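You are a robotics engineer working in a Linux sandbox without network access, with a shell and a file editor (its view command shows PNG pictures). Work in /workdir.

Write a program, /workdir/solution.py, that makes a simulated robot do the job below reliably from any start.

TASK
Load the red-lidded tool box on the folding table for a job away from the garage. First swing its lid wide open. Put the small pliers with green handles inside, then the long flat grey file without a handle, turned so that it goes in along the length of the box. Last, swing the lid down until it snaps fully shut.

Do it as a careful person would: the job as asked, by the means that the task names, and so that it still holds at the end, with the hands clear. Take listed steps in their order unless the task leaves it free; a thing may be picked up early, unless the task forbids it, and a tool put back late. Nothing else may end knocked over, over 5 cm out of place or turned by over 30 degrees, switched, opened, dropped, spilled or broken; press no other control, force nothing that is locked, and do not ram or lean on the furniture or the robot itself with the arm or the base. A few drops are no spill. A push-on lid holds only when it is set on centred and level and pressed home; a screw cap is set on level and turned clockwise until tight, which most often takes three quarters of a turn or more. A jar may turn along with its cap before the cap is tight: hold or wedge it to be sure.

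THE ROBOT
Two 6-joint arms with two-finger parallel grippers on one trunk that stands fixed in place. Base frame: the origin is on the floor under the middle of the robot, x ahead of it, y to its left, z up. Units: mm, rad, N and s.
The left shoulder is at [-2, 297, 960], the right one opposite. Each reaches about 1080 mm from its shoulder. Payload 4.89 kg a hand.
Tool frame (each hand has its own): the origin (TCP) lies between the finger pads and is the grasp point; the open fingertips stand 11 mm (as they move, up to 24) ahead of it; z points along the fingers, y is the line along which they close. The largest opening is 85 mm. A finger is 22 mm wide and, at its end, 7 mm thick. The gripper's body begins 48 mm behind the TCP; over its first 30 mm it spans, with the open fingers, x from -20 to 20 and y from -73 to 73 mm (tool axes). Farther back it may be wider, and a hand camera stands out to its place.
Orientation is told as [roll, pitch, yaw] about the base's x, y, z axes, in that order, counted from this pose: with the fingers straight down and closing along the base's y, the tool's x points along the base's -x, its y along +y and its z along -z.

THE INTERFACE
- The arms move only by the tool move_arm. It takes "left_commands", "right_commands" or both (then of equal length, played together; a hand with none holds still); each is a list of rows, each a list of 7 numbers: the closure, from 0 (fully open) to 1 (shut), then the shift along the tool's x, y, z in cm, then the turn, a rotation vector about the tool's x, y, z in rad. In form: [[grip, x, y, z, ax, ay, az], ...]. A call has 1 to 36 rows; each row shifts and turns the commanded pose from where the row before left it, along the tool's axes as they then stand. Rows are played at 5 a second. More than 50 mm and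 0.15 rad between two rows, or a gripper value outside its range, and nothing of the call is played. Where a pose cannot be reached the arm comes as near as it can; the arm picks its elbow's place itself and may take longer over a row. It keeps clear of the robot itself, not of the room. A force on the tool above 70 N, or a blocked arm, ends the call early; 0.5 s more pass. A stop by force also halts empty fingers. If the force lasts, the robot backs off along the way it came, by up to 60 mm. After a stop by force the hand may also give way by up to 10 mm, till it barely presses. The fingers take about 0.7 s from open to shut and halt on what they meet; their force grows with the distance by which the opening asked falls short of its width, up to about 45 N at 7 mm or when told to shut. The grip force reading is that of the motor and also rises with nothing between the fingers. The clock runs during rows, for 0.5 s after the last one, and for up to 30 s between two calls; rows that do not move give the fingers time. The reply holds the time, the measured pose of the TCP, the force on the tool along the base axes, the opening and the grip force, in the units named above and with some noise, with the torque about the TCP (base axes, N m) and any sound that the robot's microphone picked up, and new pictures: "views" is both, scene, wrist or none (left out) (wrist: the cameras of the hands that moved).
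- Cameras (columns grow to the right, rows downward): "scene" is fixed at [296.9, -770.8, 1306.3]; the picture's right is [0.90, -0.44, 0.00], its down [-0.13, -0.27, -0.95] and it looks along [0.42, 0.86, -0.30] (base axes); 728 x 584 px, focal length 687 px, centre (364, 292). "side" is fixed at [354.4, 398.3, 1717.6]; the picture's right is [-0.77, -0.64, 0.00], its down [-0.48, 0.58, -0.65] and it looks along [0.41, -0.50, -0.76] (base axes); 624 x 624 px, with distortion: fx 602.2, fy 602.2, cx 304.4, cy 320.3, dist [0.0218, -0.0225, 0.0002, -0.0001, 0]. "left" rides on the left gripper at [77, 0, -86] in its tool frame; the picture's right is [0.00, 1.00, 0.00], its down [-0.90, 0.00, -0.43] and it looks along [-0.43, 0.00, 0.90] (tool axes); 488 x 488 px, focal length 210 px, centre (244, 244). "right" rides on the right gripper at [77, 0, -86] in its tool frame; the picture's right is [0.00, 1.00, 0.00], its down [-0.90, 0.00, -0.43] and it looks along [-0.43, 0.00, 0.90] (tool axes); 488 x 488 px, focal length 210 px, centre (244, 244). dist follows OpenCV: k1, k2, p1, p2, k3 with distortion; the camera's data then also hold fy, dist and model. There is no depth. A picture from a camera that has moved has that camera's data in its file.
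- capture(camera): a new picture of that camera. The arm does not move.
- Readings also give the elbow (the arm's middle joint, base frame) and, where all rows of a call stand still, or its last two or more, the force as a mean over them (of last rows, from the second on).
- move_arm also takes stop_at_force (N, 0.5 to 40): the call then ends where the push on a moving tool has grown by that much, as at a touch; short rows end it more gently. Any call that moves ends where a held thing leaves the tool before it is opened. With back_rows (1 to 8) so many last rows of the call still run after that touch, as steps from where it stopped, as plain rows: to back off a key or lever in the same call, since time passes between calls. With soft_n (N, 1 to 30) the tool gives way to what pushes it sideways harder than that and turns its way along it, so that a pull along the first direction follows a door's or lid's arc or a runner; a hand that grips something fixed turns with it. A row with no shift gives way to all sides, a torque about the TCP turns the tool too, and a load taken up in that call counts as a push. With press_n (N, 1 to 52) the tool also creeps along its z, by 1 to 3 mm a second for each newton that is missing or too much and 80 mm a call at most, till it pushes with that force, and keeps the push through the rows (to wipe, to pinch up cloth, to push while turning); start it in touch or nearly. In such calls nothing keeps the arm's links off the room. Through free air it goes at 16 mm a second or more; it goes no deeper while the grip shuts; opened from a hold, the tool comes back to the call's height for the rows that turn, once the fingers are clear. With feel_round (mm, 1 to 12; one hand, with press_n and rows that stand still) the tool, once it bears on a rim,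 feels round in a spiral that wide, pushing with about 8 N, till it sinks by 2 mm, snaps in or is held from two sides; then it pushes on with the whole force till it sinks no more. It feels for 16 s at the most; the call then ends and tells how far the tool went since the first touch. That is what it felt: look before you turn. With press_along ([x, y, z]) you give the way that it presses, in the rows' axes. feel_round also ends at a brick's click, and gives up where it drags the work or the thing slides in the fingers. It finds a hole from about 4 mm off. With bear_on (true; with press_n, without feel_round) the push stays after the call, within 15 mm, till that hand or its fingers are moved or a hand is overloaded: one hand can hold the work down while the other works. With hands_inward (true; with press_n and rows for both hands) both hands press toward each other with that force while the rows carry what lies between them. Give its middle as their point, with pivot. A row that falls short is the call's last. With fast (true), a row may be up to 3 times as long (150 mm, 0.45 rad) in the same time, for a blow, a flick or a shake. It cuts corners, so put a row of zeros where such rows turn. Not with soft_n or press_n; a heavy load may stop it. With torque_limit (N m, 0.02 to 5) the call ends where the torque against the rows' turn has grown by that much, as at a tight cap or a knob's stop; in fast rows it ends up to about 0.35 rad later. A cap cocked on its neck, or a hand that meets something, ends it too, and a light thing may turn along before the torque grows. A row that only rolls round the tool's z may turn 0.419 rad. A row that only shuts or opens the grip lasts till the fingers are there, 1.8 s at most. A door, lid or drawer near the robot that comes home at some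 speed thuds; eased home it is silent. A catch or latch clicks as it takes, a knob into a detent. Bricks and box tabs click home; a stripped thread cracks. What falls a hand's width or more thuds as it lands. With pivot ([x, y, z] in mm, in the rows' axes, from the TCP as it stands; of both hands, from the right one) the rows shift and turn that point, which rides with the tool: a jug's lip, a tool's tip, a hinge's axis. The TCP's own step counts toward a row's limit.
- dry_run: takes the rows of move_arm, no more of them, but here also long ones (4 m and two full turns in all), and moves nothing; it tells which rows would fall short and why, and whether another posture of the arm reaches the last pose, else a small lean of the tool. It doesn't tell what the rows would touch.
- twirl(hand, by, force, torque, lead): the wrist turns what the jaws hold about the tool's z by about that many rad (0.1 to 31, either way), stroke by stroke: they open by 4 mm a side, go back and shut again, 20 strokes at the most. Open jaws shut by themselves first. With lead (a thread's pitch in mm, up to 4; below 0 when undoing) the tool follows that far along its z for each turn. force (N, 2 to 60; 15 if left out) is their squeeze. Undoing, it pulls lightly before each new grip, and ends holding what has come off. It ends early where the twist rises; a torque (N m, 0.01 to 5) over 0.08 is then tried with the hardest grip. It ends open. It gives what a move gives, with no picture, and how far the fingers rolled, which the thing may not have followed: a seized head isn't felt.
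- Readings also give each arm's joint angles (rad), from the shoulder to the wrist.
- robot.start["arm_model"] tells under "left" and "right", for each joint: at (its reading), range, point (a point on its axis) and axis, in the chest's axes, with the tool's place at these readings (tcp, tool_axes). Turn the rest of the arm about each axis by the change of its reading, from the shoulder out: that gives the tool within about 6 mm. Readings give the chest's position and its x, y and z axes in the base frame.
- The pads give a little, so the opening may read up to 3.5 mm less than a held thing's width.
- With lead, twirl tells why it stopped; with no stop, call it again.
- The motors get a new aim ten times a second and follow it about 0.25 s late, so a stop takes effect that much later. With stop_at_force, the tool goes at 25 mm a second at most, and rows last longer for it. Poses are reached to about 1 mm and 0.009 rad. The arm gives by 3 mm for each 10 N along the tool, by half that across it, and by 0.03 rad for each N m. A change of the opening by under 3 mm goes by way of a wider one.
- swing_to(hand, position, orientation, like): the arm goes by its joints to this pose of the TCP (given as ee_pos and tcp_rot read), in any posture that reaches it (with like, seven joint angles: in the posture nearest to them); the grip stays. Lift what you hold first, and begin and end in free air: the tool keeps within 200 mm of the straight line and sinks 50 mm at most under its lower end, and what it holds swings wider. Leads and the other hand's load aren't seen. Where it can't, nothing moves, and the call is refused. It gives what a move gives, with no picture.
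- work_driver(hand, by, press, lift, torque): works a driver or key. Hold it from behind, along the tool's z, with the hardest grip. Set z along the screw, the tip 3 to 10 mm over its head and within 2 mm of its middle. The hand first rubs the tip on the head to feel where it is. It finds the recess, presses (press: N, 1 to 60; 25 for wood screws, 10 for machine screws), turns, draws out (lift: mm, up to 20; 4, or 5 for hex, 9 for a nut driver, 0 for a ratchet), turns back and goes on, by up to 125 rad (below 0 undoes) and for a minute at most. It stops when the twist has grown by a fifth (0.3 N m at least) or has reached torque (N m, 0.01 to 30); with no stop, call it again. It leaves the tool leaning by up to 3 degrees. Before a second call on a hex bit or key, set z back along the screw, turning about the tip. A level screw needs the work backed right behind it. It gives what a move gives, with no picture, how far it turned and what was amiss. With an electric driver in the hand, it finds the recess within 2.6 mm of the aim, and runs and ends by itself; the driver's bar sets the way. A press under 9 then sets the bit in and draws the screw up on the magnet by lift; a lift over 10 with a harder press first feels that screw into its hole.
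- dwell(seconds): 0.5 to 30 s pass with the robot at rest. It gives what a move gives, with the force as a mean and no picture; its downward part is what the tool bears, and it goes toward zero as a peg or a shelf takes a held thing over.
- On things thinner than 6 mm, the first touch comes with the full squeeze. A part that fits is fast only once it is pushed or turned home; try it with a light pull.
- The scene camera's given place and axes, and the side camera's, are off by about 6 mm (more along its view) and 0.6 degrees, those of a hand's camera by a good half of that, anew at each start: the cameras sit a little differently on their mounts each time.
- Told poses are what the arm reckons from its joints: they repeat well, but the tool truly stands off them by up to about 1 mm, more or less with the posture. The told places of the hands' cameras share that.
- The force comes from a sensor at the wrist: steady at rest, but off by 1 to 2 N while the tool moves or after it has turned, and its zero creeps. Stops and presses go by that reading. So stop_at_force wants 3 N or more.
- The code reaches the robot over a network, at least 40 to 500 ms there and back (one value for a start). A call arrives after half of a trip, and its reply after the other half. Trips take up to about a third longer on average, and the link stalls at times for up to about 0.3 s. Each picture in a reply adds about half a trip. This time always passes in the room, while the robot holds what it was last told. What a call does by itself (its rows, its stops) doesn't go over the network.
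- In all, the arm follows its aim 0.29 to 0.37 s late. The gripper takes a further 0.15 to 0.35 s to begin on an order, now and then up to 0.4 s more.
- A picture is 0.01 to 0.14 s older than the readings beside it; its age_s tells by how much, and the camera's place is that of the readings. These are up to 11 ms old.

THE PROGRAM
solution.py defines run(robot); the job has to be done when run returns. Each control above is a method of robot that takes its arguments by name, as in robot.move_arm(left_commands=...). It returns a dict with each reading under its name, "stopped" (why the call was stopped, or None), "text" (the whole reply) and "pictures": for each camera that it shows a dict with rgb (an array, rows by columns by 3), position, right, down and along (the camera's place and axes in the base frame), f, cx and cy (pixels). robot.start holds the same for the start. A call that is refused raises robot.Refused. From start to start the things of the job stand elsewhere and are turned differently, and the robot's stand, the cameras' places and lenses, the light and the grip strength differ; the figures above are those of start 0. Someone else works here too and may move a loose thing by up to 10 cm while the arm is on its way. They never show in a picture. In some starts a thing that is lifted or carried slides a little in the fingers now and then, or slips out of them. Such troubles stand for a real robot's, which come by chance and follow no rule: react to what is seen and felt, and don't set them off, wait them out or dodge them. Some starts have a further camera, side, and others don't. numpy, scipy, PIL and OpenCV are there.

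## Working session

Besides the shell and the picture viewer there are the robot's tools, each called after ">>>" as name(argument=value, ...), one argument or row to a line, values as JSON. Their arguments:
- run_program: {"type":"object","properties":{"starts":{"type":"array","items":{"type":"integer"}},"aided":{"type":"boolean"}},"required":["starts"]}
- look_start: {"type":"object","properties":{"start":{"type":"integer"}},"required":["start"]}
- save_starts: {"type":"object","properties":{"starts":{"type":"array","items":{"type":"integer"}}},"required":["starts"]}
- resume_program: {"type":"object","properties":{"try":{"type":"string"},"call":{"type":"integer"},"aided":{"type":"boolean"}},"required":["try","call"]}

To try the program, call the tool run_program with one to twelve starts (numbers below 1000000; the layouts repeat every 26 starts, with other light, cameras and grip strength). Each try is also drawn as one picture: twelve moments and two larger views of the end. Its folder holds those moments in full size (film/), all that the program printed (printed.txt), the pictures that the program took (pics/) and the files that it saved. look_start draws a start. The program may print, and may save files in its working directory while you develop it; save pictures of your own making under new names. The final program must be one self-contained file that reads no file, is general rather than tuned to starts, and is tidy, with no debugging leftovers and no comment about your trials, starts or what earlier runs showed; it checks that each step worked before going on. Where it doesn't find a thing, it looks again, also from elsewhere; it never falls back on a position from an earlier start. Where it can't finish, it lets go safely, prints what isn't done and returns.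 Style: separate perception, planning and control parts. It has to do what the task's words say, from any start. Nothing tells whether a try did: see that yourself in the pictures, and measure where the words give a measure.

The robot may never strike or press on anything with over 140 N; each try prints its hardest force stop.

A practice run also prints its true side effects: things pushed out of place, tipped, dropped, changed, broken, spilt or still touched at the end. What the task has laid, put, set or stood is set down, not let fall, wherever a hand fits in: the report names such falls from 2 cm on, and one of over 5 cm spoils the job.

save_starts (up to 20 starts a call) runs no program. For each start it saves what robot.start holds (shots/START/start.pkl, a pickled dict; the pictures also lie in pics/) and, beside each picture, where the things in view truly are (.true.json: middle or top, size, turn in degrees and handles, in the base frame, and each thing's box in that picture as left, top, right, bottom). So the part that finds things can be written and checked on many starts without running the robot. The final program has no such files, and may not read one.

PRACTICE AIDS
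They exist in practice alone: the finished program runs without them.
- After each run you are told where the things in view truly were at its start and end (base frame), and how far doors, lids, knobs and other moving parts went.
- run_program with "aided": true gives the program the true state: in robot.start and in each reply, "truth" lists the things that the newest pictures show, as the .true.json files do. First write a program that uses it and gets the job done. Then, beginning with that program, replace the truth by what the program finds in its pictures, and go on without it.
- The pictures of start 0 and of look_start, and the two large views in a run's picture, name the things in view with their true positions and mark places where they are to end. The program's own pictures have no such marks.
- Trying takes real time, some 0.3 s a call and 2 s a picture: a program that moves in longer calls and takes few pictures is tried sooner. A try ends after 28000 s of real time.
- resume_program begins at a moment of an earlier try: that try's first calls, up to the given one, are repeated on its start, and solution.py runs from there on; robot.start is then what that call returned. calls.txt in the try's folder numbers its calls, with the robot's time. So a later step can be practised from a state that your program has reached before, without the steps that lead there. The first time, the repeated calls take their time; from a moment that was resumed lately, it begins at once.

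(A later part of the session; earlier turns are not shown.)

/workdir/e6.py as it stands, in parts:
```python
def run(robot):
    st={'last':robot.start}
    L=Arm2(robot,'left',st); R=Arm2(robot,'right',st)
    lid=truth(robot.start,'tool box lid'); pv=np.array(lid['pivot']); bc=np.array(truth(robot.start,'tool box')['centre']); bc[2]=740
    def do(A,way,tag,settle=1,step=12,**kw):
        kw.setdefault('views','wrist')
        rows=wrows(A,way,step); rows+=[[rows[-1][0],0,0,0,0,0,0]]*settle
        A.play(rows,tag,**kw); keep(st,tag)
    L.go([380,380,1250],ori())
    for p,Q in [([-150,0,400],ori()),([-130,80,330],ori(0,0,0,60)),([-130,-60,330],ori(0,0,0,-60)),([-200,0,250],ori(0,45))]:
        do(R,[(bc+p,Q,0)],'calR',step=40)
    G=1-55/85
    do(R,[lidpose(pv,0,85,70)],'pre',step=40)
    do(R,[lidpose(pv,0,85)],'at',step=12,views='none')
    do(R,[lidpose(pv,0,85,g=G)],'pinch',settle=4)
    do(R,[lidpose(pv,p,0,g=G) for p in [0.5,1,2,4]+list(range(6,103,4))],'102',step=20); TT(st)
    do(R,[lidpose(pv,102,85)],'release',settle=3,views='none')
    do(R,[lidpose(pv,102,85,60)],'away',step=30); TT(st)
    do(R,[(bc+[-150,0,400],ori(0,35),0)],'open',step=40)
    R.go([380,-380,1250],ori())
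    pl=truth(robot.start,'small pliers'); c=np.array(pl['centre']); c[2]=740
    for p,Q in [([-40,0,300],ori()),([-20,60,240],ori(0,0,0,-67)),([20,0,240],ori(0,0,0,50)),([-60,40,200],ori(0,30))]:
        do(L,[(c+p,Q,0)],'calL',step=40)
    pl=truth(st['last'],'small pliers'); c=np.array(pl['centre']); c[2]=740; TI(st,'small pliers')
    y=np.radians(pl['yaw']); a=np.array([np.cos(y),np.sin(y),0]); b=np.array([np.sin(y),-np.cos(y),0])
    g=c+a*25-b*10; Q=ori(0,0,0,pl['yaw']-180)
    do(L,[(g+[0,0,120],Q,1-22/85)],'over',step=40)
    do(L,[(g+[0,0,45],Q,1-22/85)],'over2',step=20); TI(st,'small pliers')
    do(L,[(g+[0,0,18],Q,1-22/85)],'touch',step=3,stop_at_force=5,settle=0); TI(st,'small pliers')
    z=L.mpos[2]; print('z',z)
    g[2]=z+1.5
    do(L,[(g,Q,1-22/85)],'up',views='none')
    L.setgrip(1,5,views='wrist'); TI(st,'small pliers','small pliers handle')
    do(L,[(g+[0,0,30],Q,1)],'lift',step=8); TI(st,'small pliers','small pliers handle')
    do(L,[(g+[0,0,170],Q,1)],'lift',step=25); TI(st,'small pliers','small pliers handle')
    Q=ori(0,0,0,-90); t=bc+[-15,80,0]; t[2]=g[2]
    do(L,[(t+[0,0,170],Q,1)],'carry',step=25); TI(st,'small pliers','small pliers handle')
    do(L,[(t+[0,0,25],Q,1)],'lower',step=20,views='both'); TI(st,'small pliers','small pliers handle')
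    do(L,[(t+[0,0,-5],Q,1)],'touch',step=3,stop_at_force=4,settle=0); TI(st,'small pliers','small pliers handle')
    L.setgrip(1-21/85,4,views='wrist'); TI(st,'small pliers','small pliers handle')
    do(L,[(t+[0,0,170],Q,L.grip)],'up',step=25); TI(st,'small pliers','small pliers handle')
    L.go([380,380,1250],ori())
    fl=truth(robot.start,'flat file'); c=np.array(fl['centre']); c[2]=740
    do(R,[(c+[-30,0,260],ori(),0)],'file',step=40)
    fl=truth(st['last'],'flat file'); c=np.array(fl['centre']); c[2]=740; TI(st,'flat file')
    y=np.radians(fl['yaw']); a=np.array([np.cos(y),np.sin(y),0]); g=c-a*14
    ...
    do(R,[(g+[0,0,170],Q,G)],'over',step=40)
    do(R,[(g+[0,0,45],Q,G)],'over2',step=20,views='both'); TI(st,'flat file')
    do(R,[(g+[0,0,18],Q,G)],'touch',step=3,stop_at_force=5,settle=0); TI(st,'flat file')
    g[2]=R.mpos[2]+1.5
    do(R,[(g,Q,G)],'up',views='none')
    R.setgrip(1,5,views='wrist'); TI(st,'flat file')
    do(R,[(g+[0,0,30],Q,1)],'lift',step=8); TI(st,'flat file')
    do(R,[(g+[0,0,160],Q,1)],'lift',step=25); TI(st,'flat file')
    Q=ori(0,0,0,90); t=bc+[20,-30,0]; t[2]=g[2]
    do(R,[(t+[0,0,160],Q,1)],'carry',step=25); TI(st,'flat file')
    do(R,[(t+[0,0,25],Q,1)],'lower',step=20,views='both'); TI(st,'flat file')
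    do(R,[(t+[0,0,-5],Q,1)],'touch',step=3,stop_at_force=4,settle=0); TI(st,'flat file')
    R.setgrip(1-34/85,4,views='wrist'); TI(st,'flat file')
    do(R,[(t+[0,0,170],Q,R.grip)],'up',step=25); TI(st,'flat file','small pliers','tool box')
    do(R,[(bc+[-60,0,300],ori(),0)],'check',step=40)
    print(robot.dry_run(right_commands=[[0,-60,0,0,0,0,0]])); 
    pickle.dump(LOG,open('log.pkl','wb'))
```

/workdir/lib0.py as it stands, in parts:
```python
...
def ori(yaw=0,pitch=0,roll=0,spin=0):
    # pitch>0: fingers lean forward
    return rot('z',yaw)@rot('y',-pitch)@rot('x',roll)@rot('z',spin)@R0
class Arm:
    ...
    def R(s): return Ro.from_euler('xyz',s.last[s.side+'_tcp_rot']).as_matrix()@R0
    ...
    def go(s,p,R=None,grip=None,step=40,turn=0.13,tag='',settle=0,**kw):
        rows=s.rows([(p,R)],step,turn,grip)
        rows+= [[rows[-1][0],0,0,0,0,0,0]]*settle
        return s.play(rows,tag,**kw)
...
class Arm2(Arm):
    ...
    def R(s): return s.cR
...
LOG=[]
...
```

View /workdir/v/a.png

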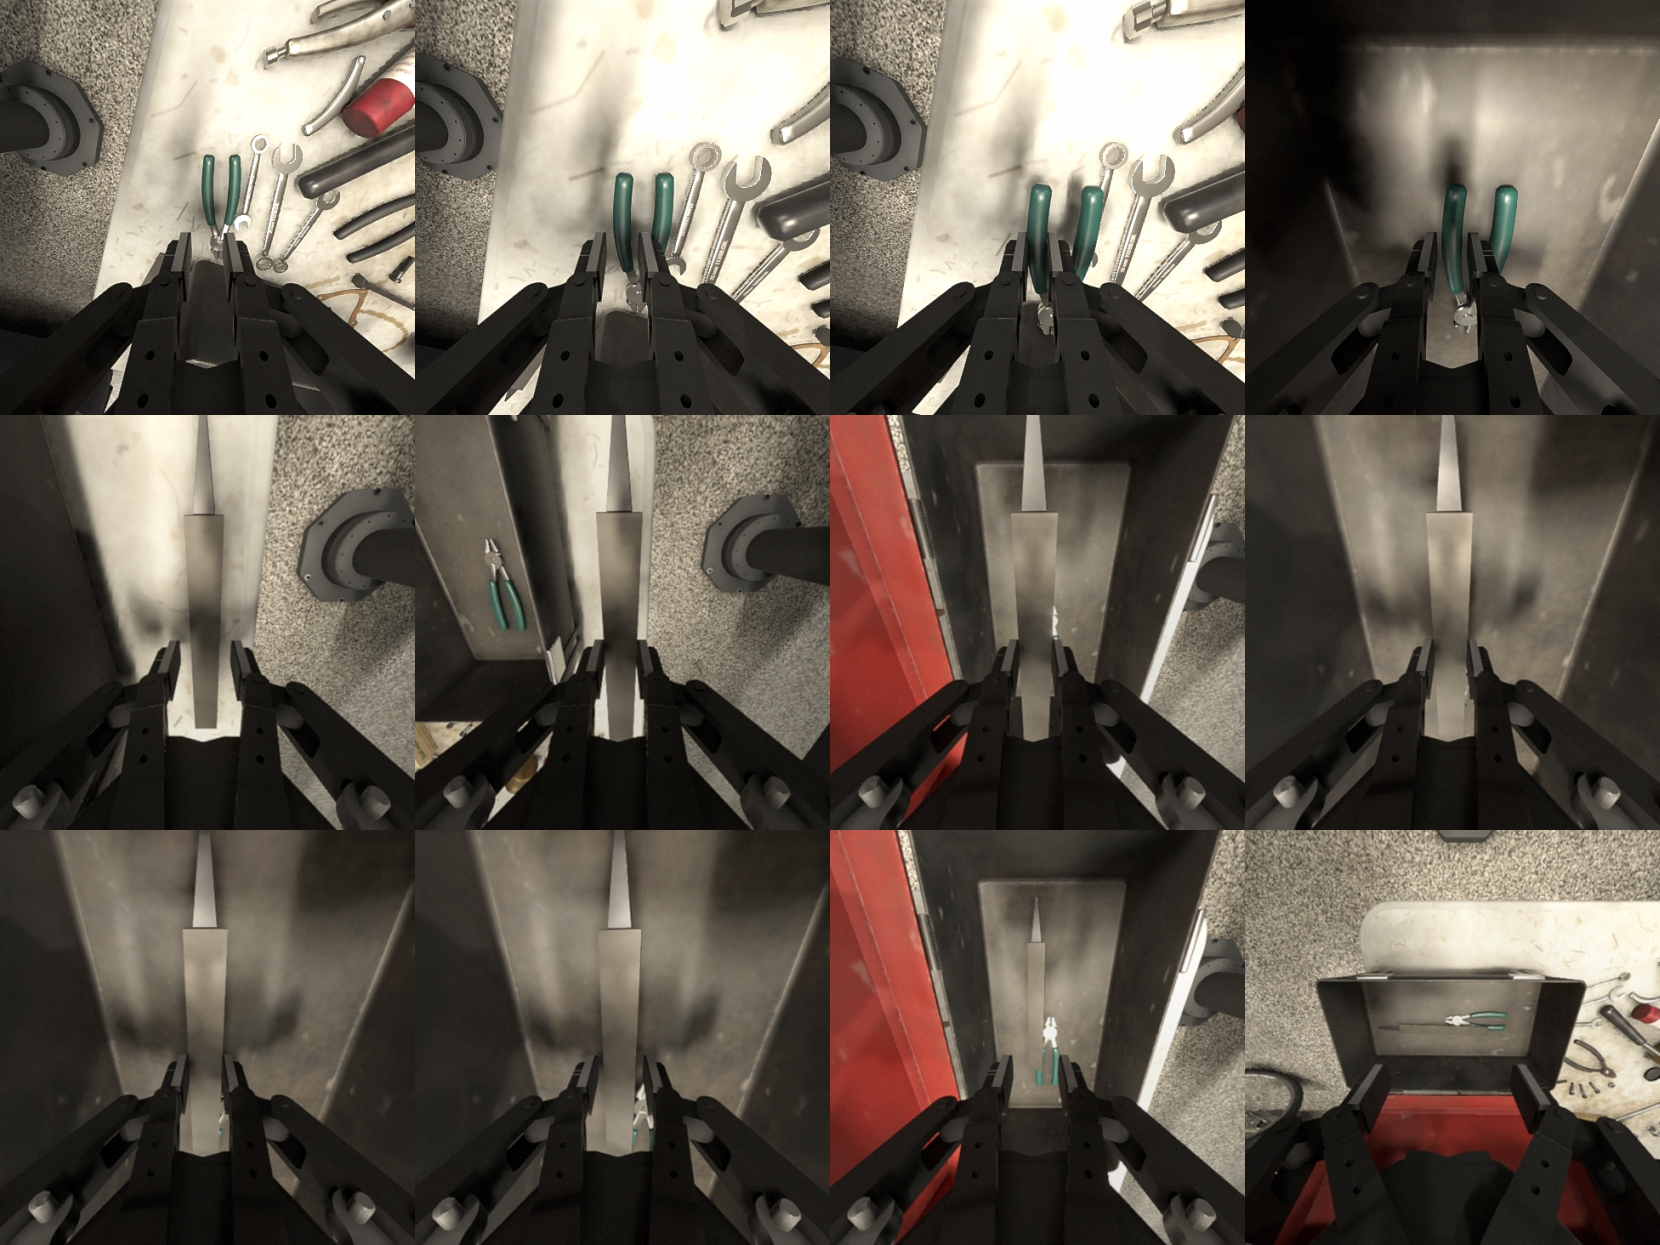

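```bash
cd /workdir && python3 - <<'E'
s=open('e6.py').read()
s=s.replace("def run(robot):\n","def run(robot):\n    import sys\n    old=sys.stdout; sys.stdout=open('log.txt','w')\n    try: job(robot)\n    finally:\n        sys.stdout.close(); sys.stdout=old; pickle.dump(LOG,open('log.pkl','wb'))\ndef job(robot):\n")
s=s.replace("    print(robot.dry_run(right_commands=[[0,-60,0,0,0,0,0]])); \n    pickle.dump(LOG,open('log.pkl','wb'))\n","")
s=s.replace("t=bc+[-15,80,0]","t=bc+[10,90,0]").replace("t=bc+[20,-30,0]","t=bc+[-20,-25,0]")
s=s.replace("do(L,[(t+[0,0,25],Q,1)],'lower',step=20,views='both')","do(L,[(t+[0,0,25],Q,1)],'lower',step=20,views='none')").replace("views='both'","views='wrist'")
s=s.replace("R.go([380,-380,1250],ori())","do(R,[(bc+[-60,0,300],ori(),0)],'empty',step=40)\n    R.go([380,-380,1250],ori())")
open('e6.py','w').write(s)
E
cat lib0.py e6.py > solution.py
```

```text
(no output)
```

>>> run_program(
  starts=[1,2,3,4,6,7,9,11],
  aided=true,
)

```text
start 1: the program ran to its end; ended at 137 s after 45 calls; force stops 0; side effects: none; picture: runs/009_start1/film.png
truly, at the start (base frame, mm): tool box lid middle [773.0, -103.0, 907.0], turned to -0.0 degrees (shut 0.0, open 105.0); small pliers middle [672.0, 163.0, 746.0], turned 113.0 degrees; tool box middle [775.0, -103.0, 802.0], turned -90.0 degrees; flat file middle [596.0, 42.0, 742.0], turned -90.0 degrees
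truly, at the end (base frame, mm): tool box lid middle [950.0, -103.0, 958.0], turned to 105.0 degrees (shut 0.0, open 105.0); small pliers middle [795.0, -39.0, 751.0], turned 89.0 degrees; tool box middle [775.0, -103.0, 802.0], turned -90.0 degrees; flat file middle [755.0, -142.0, 747.0], turned -90.0 degrees; small pliers handle middle [811.0, -29.0, 751.0], turned to -1.4 degrees (shut 0.0, open -28.0); cover gasket middle [951.0, 10.0, 741.0], turned 180.0 degrees; thirteen millimetre spanner middle [786.0, 180.0, 744.0], turned 92.0 degrees; fifteen millimetre spanner middle [738.0, 189.0, 745.0], turned 110.0 degrees; eleven millimetre spanner middle [695.0, 207.0, 744.0], turned -72.0 degrees
truly, parts that move: tool box lid turns from 0 (shut) to 105 (open) degrees: -0 at the start, -0 to 105 on the way, 105 at the end; small pliers handle turns from 0 (shut) to -28 (open) degrees: 0 at the start, -1.5 to 0 on the way, -1.4 at the end; circlip pliers handle turns from 0 (shut) to -28 (open) degrees: -0 at the start, -0 to -0 on the way, -0 at the end; grinding disc turns from 0 (shut) to 360 (open) degrees: -0 at the start, -0 to -0 on the way, -0 at the end; locking pliers lever turns from 0 (shut) to -25 (open) degrees: -0 at the start, -0 to -0 on the way, -0 at the end

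start 2: the program ran to its end; ended at 148 s after 45 calls; force stops 0; side effects: none; picture: runs/009_start2/film.png
truly, at the start (base frame, mm): tool box lid middle [773.0, -103.0, 907.0], turned to -0.0 degrees (shut 0.0, open 105.0); small pliers middle [672.0, 163.0, 746.0], turned 113.0 degrees; tool box middle [775.0, -103.0, 802.0], turned -90.0 degrees; flat file middle [574.0, 73.0, 742.0], turned -92.0 degrees
truly, at the end (base frame, mm): tool box lid middle [950.0, -103.0, 958.0], turned to 105.0 degrees (shut 0.0, open 105.0); small pliers middle [794.0, -39.0, 751.0], turned 88.0 degrees; tool box middle [776.0, -102.0, 802.0], turned -90.0 degrees; flat file middle [607.0, 7.0, 742.0], turned -97.0 degrees; small pliers handle middle [809.0, -29.0, 751.0], turned to -0.7 degrees (shut 0.0, open -28.0); flange gasket middle [916.0, 48.0, 740.0], turned 180.0 degrees; cover gasket middle [951.0, 10.0, 741.0], turned 180.0 degrees; thirteen millimetre spanner middle [786.0, 180.0, 744.0], turned 92.0 degrees; fifteen millimetre spanner middle [738.0, 189.0, 745.0], turned 110.0 degrees; eleven millimetre spanner middle [695.0, 207.0, 744.0], turned -72.0 degrees
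truly, parts that move: tool box lid turns from 0 (shut) to 105 (open) degrees: -0 at the start, -0 to 105 on the way, 105 at the end; small pliers handle turns from 0 (shut) to -28 (open) degrees: 0 at the start, -1 to 0 on the way, -0.7 at the end; circlip pliers handle turns from 0 (shut) to -28 (open) degrees: -0 at the start, -0 to -0 on the way, -0 at the end; grinding disc turns from 0 (shut) to 360 (open) degrees: -0 at the start, -0 to -0 on the way, -0 at the end; locking pliers lever turns from 0 (shut) to -25 (open) degrees: -0 at the start, -0 to -0 on the way, -0 at the end

start 3: the program ran to its end; ended at 132 s after 45 calls; force stops 0; side effects: none; picture: runs/009_start3/film.png
truly, at the start (base frame, mm): tool box lid middle [773.0, -53.0, 907.0], turned to -0.0 degrees (shut 0.0, open 105.0); small pliers middle [672.0, 213.0, 746.0], turned 113.0 degrees; tool box middle [775.0, -53.0, 802.0], turned -90.0 degrees; flat file middle [592.0, -38.0, 742.0], turned -81.0 degrees
truly, at the end (base frame, mm): tool box lid middle [950.0, -53.0, 958.0], turned to 105.0 degrees (shut 0.0, open 105.0); small pliers middle [794.0, 10.0, 751.0], turned 89.0 degrees; tool box middle [775.0, -53.0, 802.0], turned -90.0 degrees; flat file middle [755.0, -93.0, 747.0], turned -90.0 degrees; small pliers handle middle [810.0, 20.0, 751.0], turned to -1.0 degrees (shut 0.0, open -28.0); flange gasket middle [916.0, 98.0, 740.0], turned 180.0 degrees; cover gasket middle [951.0, 60.0, 741.0], turned 180.0 degrees; thirteen millimetre spanner middle [786.0, 230.0, 744.0], turned 92.0 degrees; fifteen millimetre spanner middle [738.0, 239.0, 745.0], turned 110.0 degrees; eleven millimetre spanner middle [695.0, 257.0, 744.0], turned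 -72.0 degrees
truly, parts that move: tool box lid turns from 0 (shut) to 105 (open) degrees: -0 at the start, -0 to 105 on the way, 105 at the end; small pliers handle turns from 0 (shut) to -28 (open) degrees: 0 at the start, -1.2 to 0 on the way, -1 at the end; circlip pliers handle turns from 0 (shut) to -28 (open) degrees: -0 at the start, -0 to -0 on the way, -0 at the end; grinding disc turns from 0 (shut) to 360 (open) degrees: -0 at the start, -0 to -0 on the way, -0 at the end; locking pliers lever turns from 0 (shut) to -25 (open) degrees: -0 at the start, -0 to -0 on the way, -0 at the end

start 4: the program ran to its end; ended at 145 s after 45 calls; force stops 0; side effects: none; picture: runs/009_start4/film.png
truly, at the start (base frame, mm): tool box lid middle [823.0, -103.0, 907.0], turned to -0.0 degrees (shut 0.0, open 105.0); small pliers middle [722.0, 163.0, 746.0], turned 113.0 degrees; tool box middle [825.0, -103.0, 802.0], turned -90.0 degrees; flat file middle [642.0, 80.0, 742.0], turned -86.0 degrees
truly, at the end (base frame, mm): tool box lid middle [1000.0, -102.0, 958.0], turned to 105.0 degrees (shut 0.0, open 105.0); small pliers middle [843.0, -39.0, 751.0], turned 88.0 degrees; tool box middle [826.0, -101.0, 802.0], turned -90.0 degrees; flat file middle [805.0, -141.0, 747.0], turned -90.0 degrees; small pliers handle middle [858.0, -29.0, 751.0], turned to -0.6 degrees (shut 0.0, open -28.0); flange gasket middle [966.0, 48.0, 740.0], turned 180.0 degrees; cover gasket middle [1001.0, 10.0, 741.0], turned 180.0 degrees; thirteen millimetre spanner middle [836.0, 180.0, 744.0], turned 92.0 degrees; fifteen millimetre spanner middle [788.0, 189.0, 745.0], turned 110.0 degrees; eleven millimetre spanner middle [745.0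, 207.0, 744.0], turned -72.0 degrees
truly, parts that move: tool box lid turns from 0 (shut) to 105 (open) degrees: -0 at the start, -0 to 105 on the way, 105 at the end; small pliers handle turns from 0 (shut) to -28 (open) degrees: 0 at the start, -0.6 to 0 on the way, -0.6 at the end; circlip pliers handle turns from 0 (shut) to -28 (open) degrees: -0 at the start, -0 to -0 on the way, -0 at the end; grinding disc turns from 0 (shut) to 360 (open) degrees: -0 at the start, -0 to -0 on the way, -0 at the end; locking pliers lever turns from 0 (shut) to -25 (open) degrees: -0 at the start, -0 to -0 on the way, -0 at the end

start 6: the program ran to its end; ended at 147 s after 50 calls; force stops 0; side effects: none; picture: runs/009_start6/film.png
truly, at the start (base frame, mm): tool box lid middle [773.0, -53.0, 907.0], turned to -0.0 degrees (shut 0.0, open 105.0); small pliers middle [672.0, 213.0, 746.0], turned 113.0 degrees; tool box middle [775.0, -53.0, 802.0], turned -90.0 degrees; flat file middle [622.0, -17.0, 742.0], turned -94.0 degrees
truly, at the end (base frame, mm): tool box lid middle [950.0, -53.0, 958.0], turned to 105.0 degrees (shut 0.0, open 105.0); small pliers middle [794.0, 9.0, 751.0], turned 89.0 degrees; tool box middle [775.0, -52.0, 802.0], turned -90.0 degrees; flat file middle [755.0, -91.0, 747.0], turned -90.0 degrees; small pliers handle middle [810.0, 20.0, 751.0], turned to -1.1 degrees (shut 0.0, open -28.0); bearing plate middle [918.0, 10.0, 742.0], turned 180.0 degrees; flange gasket middle [916.0, 98.0, 740.0], turned 180.0 degrees; cover gasket middle [951.0, 60.0, 741.0], turned 180.0 degrees; thirteen millimetre spanner middle [786.0, 230.0, 744.0], turned 92.0 degrees; fifteen millimetre spanner middle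 [738.0, 239.0, 745.0], turned 110.0 degrees; eleven millimetre spanner middle [695.0, 257.0, 744.0], turned -72.0 degrees
truly, parts that move: tool box lid turns from 0 (shut) to 105 (open) degrees: -0 at the start, -0 to 105 on the way, 105 at the end; small pliers handle turns from 0 (shut) to -28 (open) degrees: 0 at the start, -1.3 to 0 on the way, -1.1 at the end; circlip pliers handle turns from 0 (shut) to -28 (open) degrees: -0 at the start, -0 to -0 on the way, -0 at the end; grinding disc turns from 0 (shut) to 360 (open) degrees: -0 at the start, -0 to -0 on the way, -0 at the end; locking pliers lever turns from 0 (shut) to -25 (open) degrees: -0 at the start, -0 to -0 on the way, -0 at the end

start 7: the program ran to its end; ended at 125 s after 45 calls; force stops 0; side effects: none; picture: runs/009_start7/film.png
truly, at the start (base frame, mm): tool box lid middle [773.0, -53.0, 907.0], turned to -0.0 degrees (shut 0.0, open 105.0); small pliers middle [672.0, 213.0, 746.0], turned 113.0 degrees; tool box middle [775.0, -53.0, 802.0], turned -90.0 degrees; flat file middle [601.0, 253.0, 742.0], turned -91.0 degrees
truly, at the end (base frame, mm): tool box lid middle [950.0, -53.0, 958.0], turned to 105.0 degrees (shut 0.0, open 105.0); small pliers middle [764.0, -152.0, 750.0], turned 91.0 degrees; tool box middle [776.0, -52.0, 802.0], turned -90.0 degrees; flat file middle [600.0, 253.0, 742.0], turned -91.0 degrees; small pliers handle middle [784.0, -142.0, 751.0], turned to -5.7 degrees (shut 0.0, open -28.0); flange gasket middle [916.0, 98.0, 740.0], turned 180.0 degrees; cover gasket middle [951.0, 60.0, 741.0], turned 180.0 degrees; thirteen millimetre spanner middle [786.0, 230.0, 744.0], turned 92.0 degrees; fifteen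 millimetre spanner middle [738.0, 239.0, 745.0], turned 110.0 degrees; eleven millimetre spanner middle [695.0, 257.0, 744.0], turned -72.0 degrees
truly, parts that move: tool box lid turns from 0 (shut) to 105 (open) degrees: -0 at the start, -0 to 105 on the way, 105 at the end; small pliers handle turns from 0 (shut) to -28 (open) degrees: 0 at the start, -6 to 0 on the way, -5.7 at the end; circlip pliers handle turns from 0 (shut) to -28 (open) degrees: -0 at the start, -0 to -0 on the way, -0 at the end; grinding disc turns from 0 (shut) to 360 (open) degrees: -0 at the start, -0 to -0 on the way, -0 at the end; locking pliers lever turns from 0 (shut) to -25 (open) degrees: -0 at the start, -0 to -0 on the way, -0 at the end

start 9: the program ran to its end; ended at 144 s after 45 calls; force stops 0; side effects: none; picture: runs/009_start9/film.png
truly, at the start (base frame, mm): tool box lid middle [773.0, -103.0, 907.0], turned to -0.0 degrees (shut 0.0, open 105.0); small pliers middle [672.0, 163.0, 746.0], turned 113.0 degrees; tool box middle [775.0, -103.0, 802.0], turned -90.0 degrees; flat file middle [589.0, 94.0, 742.0], turned -88.0 degrees
truly, at the end (base frame, mm): tool box lid middle [950.0, -103.0, 958.0], turned to 105.0 degrees (shut 0.0, open 105.0); small pliers middle [795.0, -38.0, 751.0], turned 88.0 degrees; tool box middle [776.0, -102.0, 802.0], turned -90.0 degrees; flat file middle [754.0, -142.0, 747.0], turned -90.0 degrees; small pliers handle middle [810.0, -28.0, 751.0], turned to -0.0 degrees (shut 0.0, open -28.0); flange gasket middle [916.0, 48.0, 740.0], turned 180.0 degrees; cover gasket middle [951.0, 10.0, 741.0], turned 180.0 degrees; thirteen millimetre spanner middle [786.0, 180.0, 744.0], turned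 92.0 degrees; fifteen millimetre spanner middle [738.0, 189.0, 745.0], turned 110.0 degrees; eleven millimetre spanner middle [695.0, 207.0, 744.0], turned -72.0 degrees
truly, parts that move: tool box lid turns from 0 (shut) to 105 (open) degrees: -0 at the start, -0 to 105 on the way, 105 at the end; small pliers handle turns from 0 (shut) to -28 (open) degrees: 0 at the start, -0.3 to 0 on the way, -0 at the end; circlip pliers handle turns from 0 (shut) to -28 (open) degrees: -0 at the start, -0 to -0 on the way, -0 at the end; grinding disc turns from 0 (shut) to 360 (open) degrees: -0 at the start, -0 to -0 on the way, -0 at the end; locking pliers lever turns from 0 (shut) to -25 (open) degrees: -0 at the start, -0 to -0 on the way, -0 at the end

start 11: the program ran to its end; ended at 136 s after 45 calls; force stops 0; side effects: none; picture: runs/009_start11/film.png
truly, at the start (base frame, mm): tool box lid middle [773.0, -103.0, 907.0], turned to -0.0 degrees (shut 0.0, open 105.0); small pliers middle [672.0, 163.0, 746.0], turned 113.0 degrees; tool box middle [775.0, -103.0, 802.0], turned -90.0 degrees; flat file middle [596.0, -44.0, 742.0], turned -105.0 degrees
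truly, at the end (base frame, mm): tool box lid middle [950.0, -103.0, 958.0], turned to 105.0 degrees (shut 0.0, open 105.0); small pliers middle [794.0, -39.0, 751.0], turned 88.0 degrees; tool box middle [775.0, -103.0, 802.0], turned -90.0 degrees; flat file middle [590.0, -43.0, 742.0], turned -107.0 degrees; small pliers handle middle [811.0, -29.0, 751.0], turned to -1.9 degrees (shut 0.0, open -28.0); flange gasket middle [916.0, 48.0, 740.0], turned 180.0 degrees; cover gasket middle [951.0, 10.0, 741.0], turned 180.0 degrees; thirteen millimetre spanner middle [786.0, 180.0, 744.0], turned 92.0 degrees; fifteen millimetre spanner middle [738.0, 189.0, 745.0], turned 110.0 degrees; eleven millimetre spanner middle [695.0, 207.0, 744.0], turned -72.0 degrees
truly, parts that move: tool box lid turns from 0 (shut) to 105 (open) degrees: -0 at the start, -0 to 105 on the way, 105 at the end; small pliers handle turns from 0 (shut) to -28 (open) degrees: 0 at the start, -1.9 to 0 on the way, -1.9 at the end; circlip pliers handle turns from 0 (shut) to -28 (open) degrees: -0 at the start, -0 to -0 on the way, -0 at the end; grinding disc turns from 0 (shut) to 360 (open) degrees: -0 at the start, -0 to -0 on the way, -0 at the end; locking pliers lever turns from 0 (shut) to -25 (open) degrees: -0 at the start, -0 to -0 on the way, -0 at the end
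```

```bash
cd /workdir; for s in 2 7 11; do echo == $s; sed 's/ t=[0-9.]* / /; s/ e=.* F=/ F=/' runs/009_start$s/log.txt | sed -n '/^file/,$p' | cut -c1-190 | head -16 | awk '!/->/{printf "\n%s",$0} /->/{printf "%s",substr($0,19)}'; done; echo; echo == 7 pliers;  sed 's/ t=[0-9.]* / /; s/ e=.* F=/ F=/' runs/009_start7/log.txt | grep -v handle | sed -n '/^lift/,/^file/p' | head -12 | cut -c1-230| awk '!/->/{printf "\n%s",$0} /->/{printf "%s",substr($0,19)}'; grep -h heard runs/009_*/log.txt | cut -c1-250
```

```text
== 2

file p=[543.7, 73.8, 998.1] F=[0.2, -0.5, -0.3] o=85.2 g=0.0   [574.0, 73.0, 742.0] -92.0 0 [740.0, 744.0] 
over p=[574.6, 87.5, 908.5] F=[2.0, 2.0, 0.5] o=38.4 g=0.1  
over2 p=[574.6, 87.6, 783.7] F=[1.2, 1.9, -0.3] o=38.4 g=0.1   [607.0, 7.0, 742.0] -97.0 0 [740.0, 744.0] 
touch p=[574.8, 87.8, 762.5] F=[-0.7, -0.3, 0.9] o=38.4 g=0.0 stopped in row 9 (right hand): the force on the tool changed by as muc  [607.0, 7.0, 742.0] -97.0 0 [740.0, 744.0] 
up p=[574.7, 86.7, 763.6] F=[0.8, -0.4, 0.5] o=38.4 g=0.0  
grip p=[574.6, 86.7, 763.8] F=[0.3, -0.5, 1.3] o=0.0 g=34.1   [607.0, 7.0, 742.0] -97.0 0 [740.0, 744.0] 
lift p=[574.4, 86.7, 793.9] F=[0.4, -0.2, -0.4] o=0.0 g=34.4   [607.0, 7.0, 742.0] -97.0 0 [740.0, 744.0] 
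lift p=[574.2, 86.6, 924.8] F=[0.5, 0.4, 0.5] o=0.0 g=34.7   [607.0, 7.0, 742.0] -97.0 0 [740.0, 744.0] 
carry p=[754.5, -127.9, 924.0] F=[0.8, 0.8, 0.7] o=0.0 g=34.2   [607.0, 7.0, 742.0] -97.0 0 [740.0, 744.0] == 7

file p=[571.7, 252.2, 997.1] F=[0.2, -0.7, 0.6] o=85.2 g=0.1   [601.0, 253.0, 742.0] -91.0 0 [740.0, 744.0] 
over p=[602.1, 265.7, 907.6] F=[-1.9, 3.7, -0.1] o=38.0 g=0.2  
over2 p=[602.2, 265.9, 782.6] F=[-1.6, 3.1, 0.0] o=38.0 g=0.0   [601.0, 253.0, 742.0] -91.0 0 [740.0, 744.0] 
touch p=[602.2, 265.9, 768.1] F=[0.3, 0.7, 2.0] o=38.0 g=0.5 stopped in row 8 (right hand): the force on the tool changed by as muc  [601.0, 253.0, 742.0] -91.0 0 [740.0, 745.0] 
up p=[601.3, 266.4, 768.8] F=[-0.4, 0.8, 0.5] o=38.0 g=0.1  
grip p=[601.2, 266.4, 768.7] F=[-0.4, 0.9, 0.6] o=10.8 g=40.7   [600.0, 253.0, 742.0] -91.0 0 [740.0, 744.0] 
lift p=[601.3, 266.4, 799.2] F=[0.2, 0.4, -1.7] o=10.8 g=40.8   [600.0, 253.0, 742.0] -91.0 0 [740.0, 744.0] 
lift p=[602.0, 266.0, 929.3] F=[-0.7, 0.3, -1.0] o=10.8 g=41.3   [600.0, 253.0, 742.0] -91.0 0 [740.0, 744.0] 
carry p=[754.4, -79.0, 927.5] F=[0.0, 0.7, -1.5] o=10.8 g=40.8   [600.0, 253.0, 742.0] -91.0 0 [740.0, 744.0] == 11

file p=[564.5, -43.3, 999.8] F=[-0.9, -1.0, 0.7] o=85.1 g=0.1   [596.0, -44.0, 742.0] -105.0 0 [740.0, 744.0] 
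over p=[598.2, -30.4, 909.7] F=[0.3, -2.7, 3.0] o=38.1 g=0.0  
over2 p=[598.1, -29.9, 785.0] F=[0.3, -3.1, 2.9] o=38.1 g=0.0   [596.0, -44.0, 742.0] -105.0 0 [740.0, 744.0] 
touch p=[598.1, -30.1, 762.7] F=[0.3, -0.1, 0.4] o=38.1 g=0.0 stopped in row 9 (right hand): the force on the tool changed by as muc  [596.0, -44.0, 742.0] -105.0 0 [740.0, 744.0] 
up p=[598.7, -30.6, 764.1] F=[0.0, 0.4, 0.0] o=38.1 g=0.0  
grip p=[598.7, -30.5, 764.2] F=[0.5, -0.4, -0.2] o=24.4 g=31.9   [595.0, -44.0, 742.0] -105.0 0 [740.0, 745.0] 
lift p=[599.0, -30.6, 790.5] F=[0.6, -0.2, 0.0] o=0.0 g=25.0 stopped in row 5 (right hand): the held thing left the tool; the comma  [590.0, -43.0, 742.0] -107.0 0 [740.0, 744.0] 
lift p=[598.4, -31.0, 924.4] F=[0.1, 0.1, -0.1] o=0.0 g=25.4   [590.0, -43.0, 742.0] -107.0 0 [740.0, 744.0] 
carry p=[754.2, -128.8, 924.3] F=[0.1, -0.4, 0.0] o=0.0 g=25.6   [590.0, -43.0, 742.0] -107.0 0 [740.0, 744.0] 
== 7 pliers

lift p=[652.5, 232.3, 796.3] F=[-0.1, -0.3, -2.0] o=12.4 g=41.0  ers [671.0, 213.0, 777.0] 112.0 0 [771.0, 783.0] 
lift p=[651.6, 231.9, 913.2] F=[-0.4, -0.3, -0.2] o=0.0 g=32.5 stopped in row 7 (left hand): the held thing left the tool; the comman ers [644.0, 210.0, 747.0] 116.0 4 [737.0, 758.0] 
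carry p=[784.0, 36.6, 935.5] F=[-1.0, 0.9, -0.4] o=0.0 g=31.6  ers [644.0, 210.0, 747.0] 116.0 4 [737.0, 758.0] 
lower p=[784.5, 36.7, 790.8] F=[-0.6, 0.3, -0.1] o=0.0 g=32.0  ers [644.0, 210.0, 747.0] 116.0 4 [737.0, 758.0] 
touch p=[785.0, 36.3, 769.3] F=[-0.3, 0.0, 2.1] o=0.0 g=30.7 stopped in row 10 (left hand): the force on the tool changed by as muc ers [644.0, 210.0, 747.0] 116.0 4 [737.0, 758.0] 
grip p=[784.9, 36.3, 769.2] F=[-0.4, 0.4, 2.4] o=20.8 g=0.0  ers [644.0, 210.0, 747.0] 116.0 4 [737.0, 758.0] 
```

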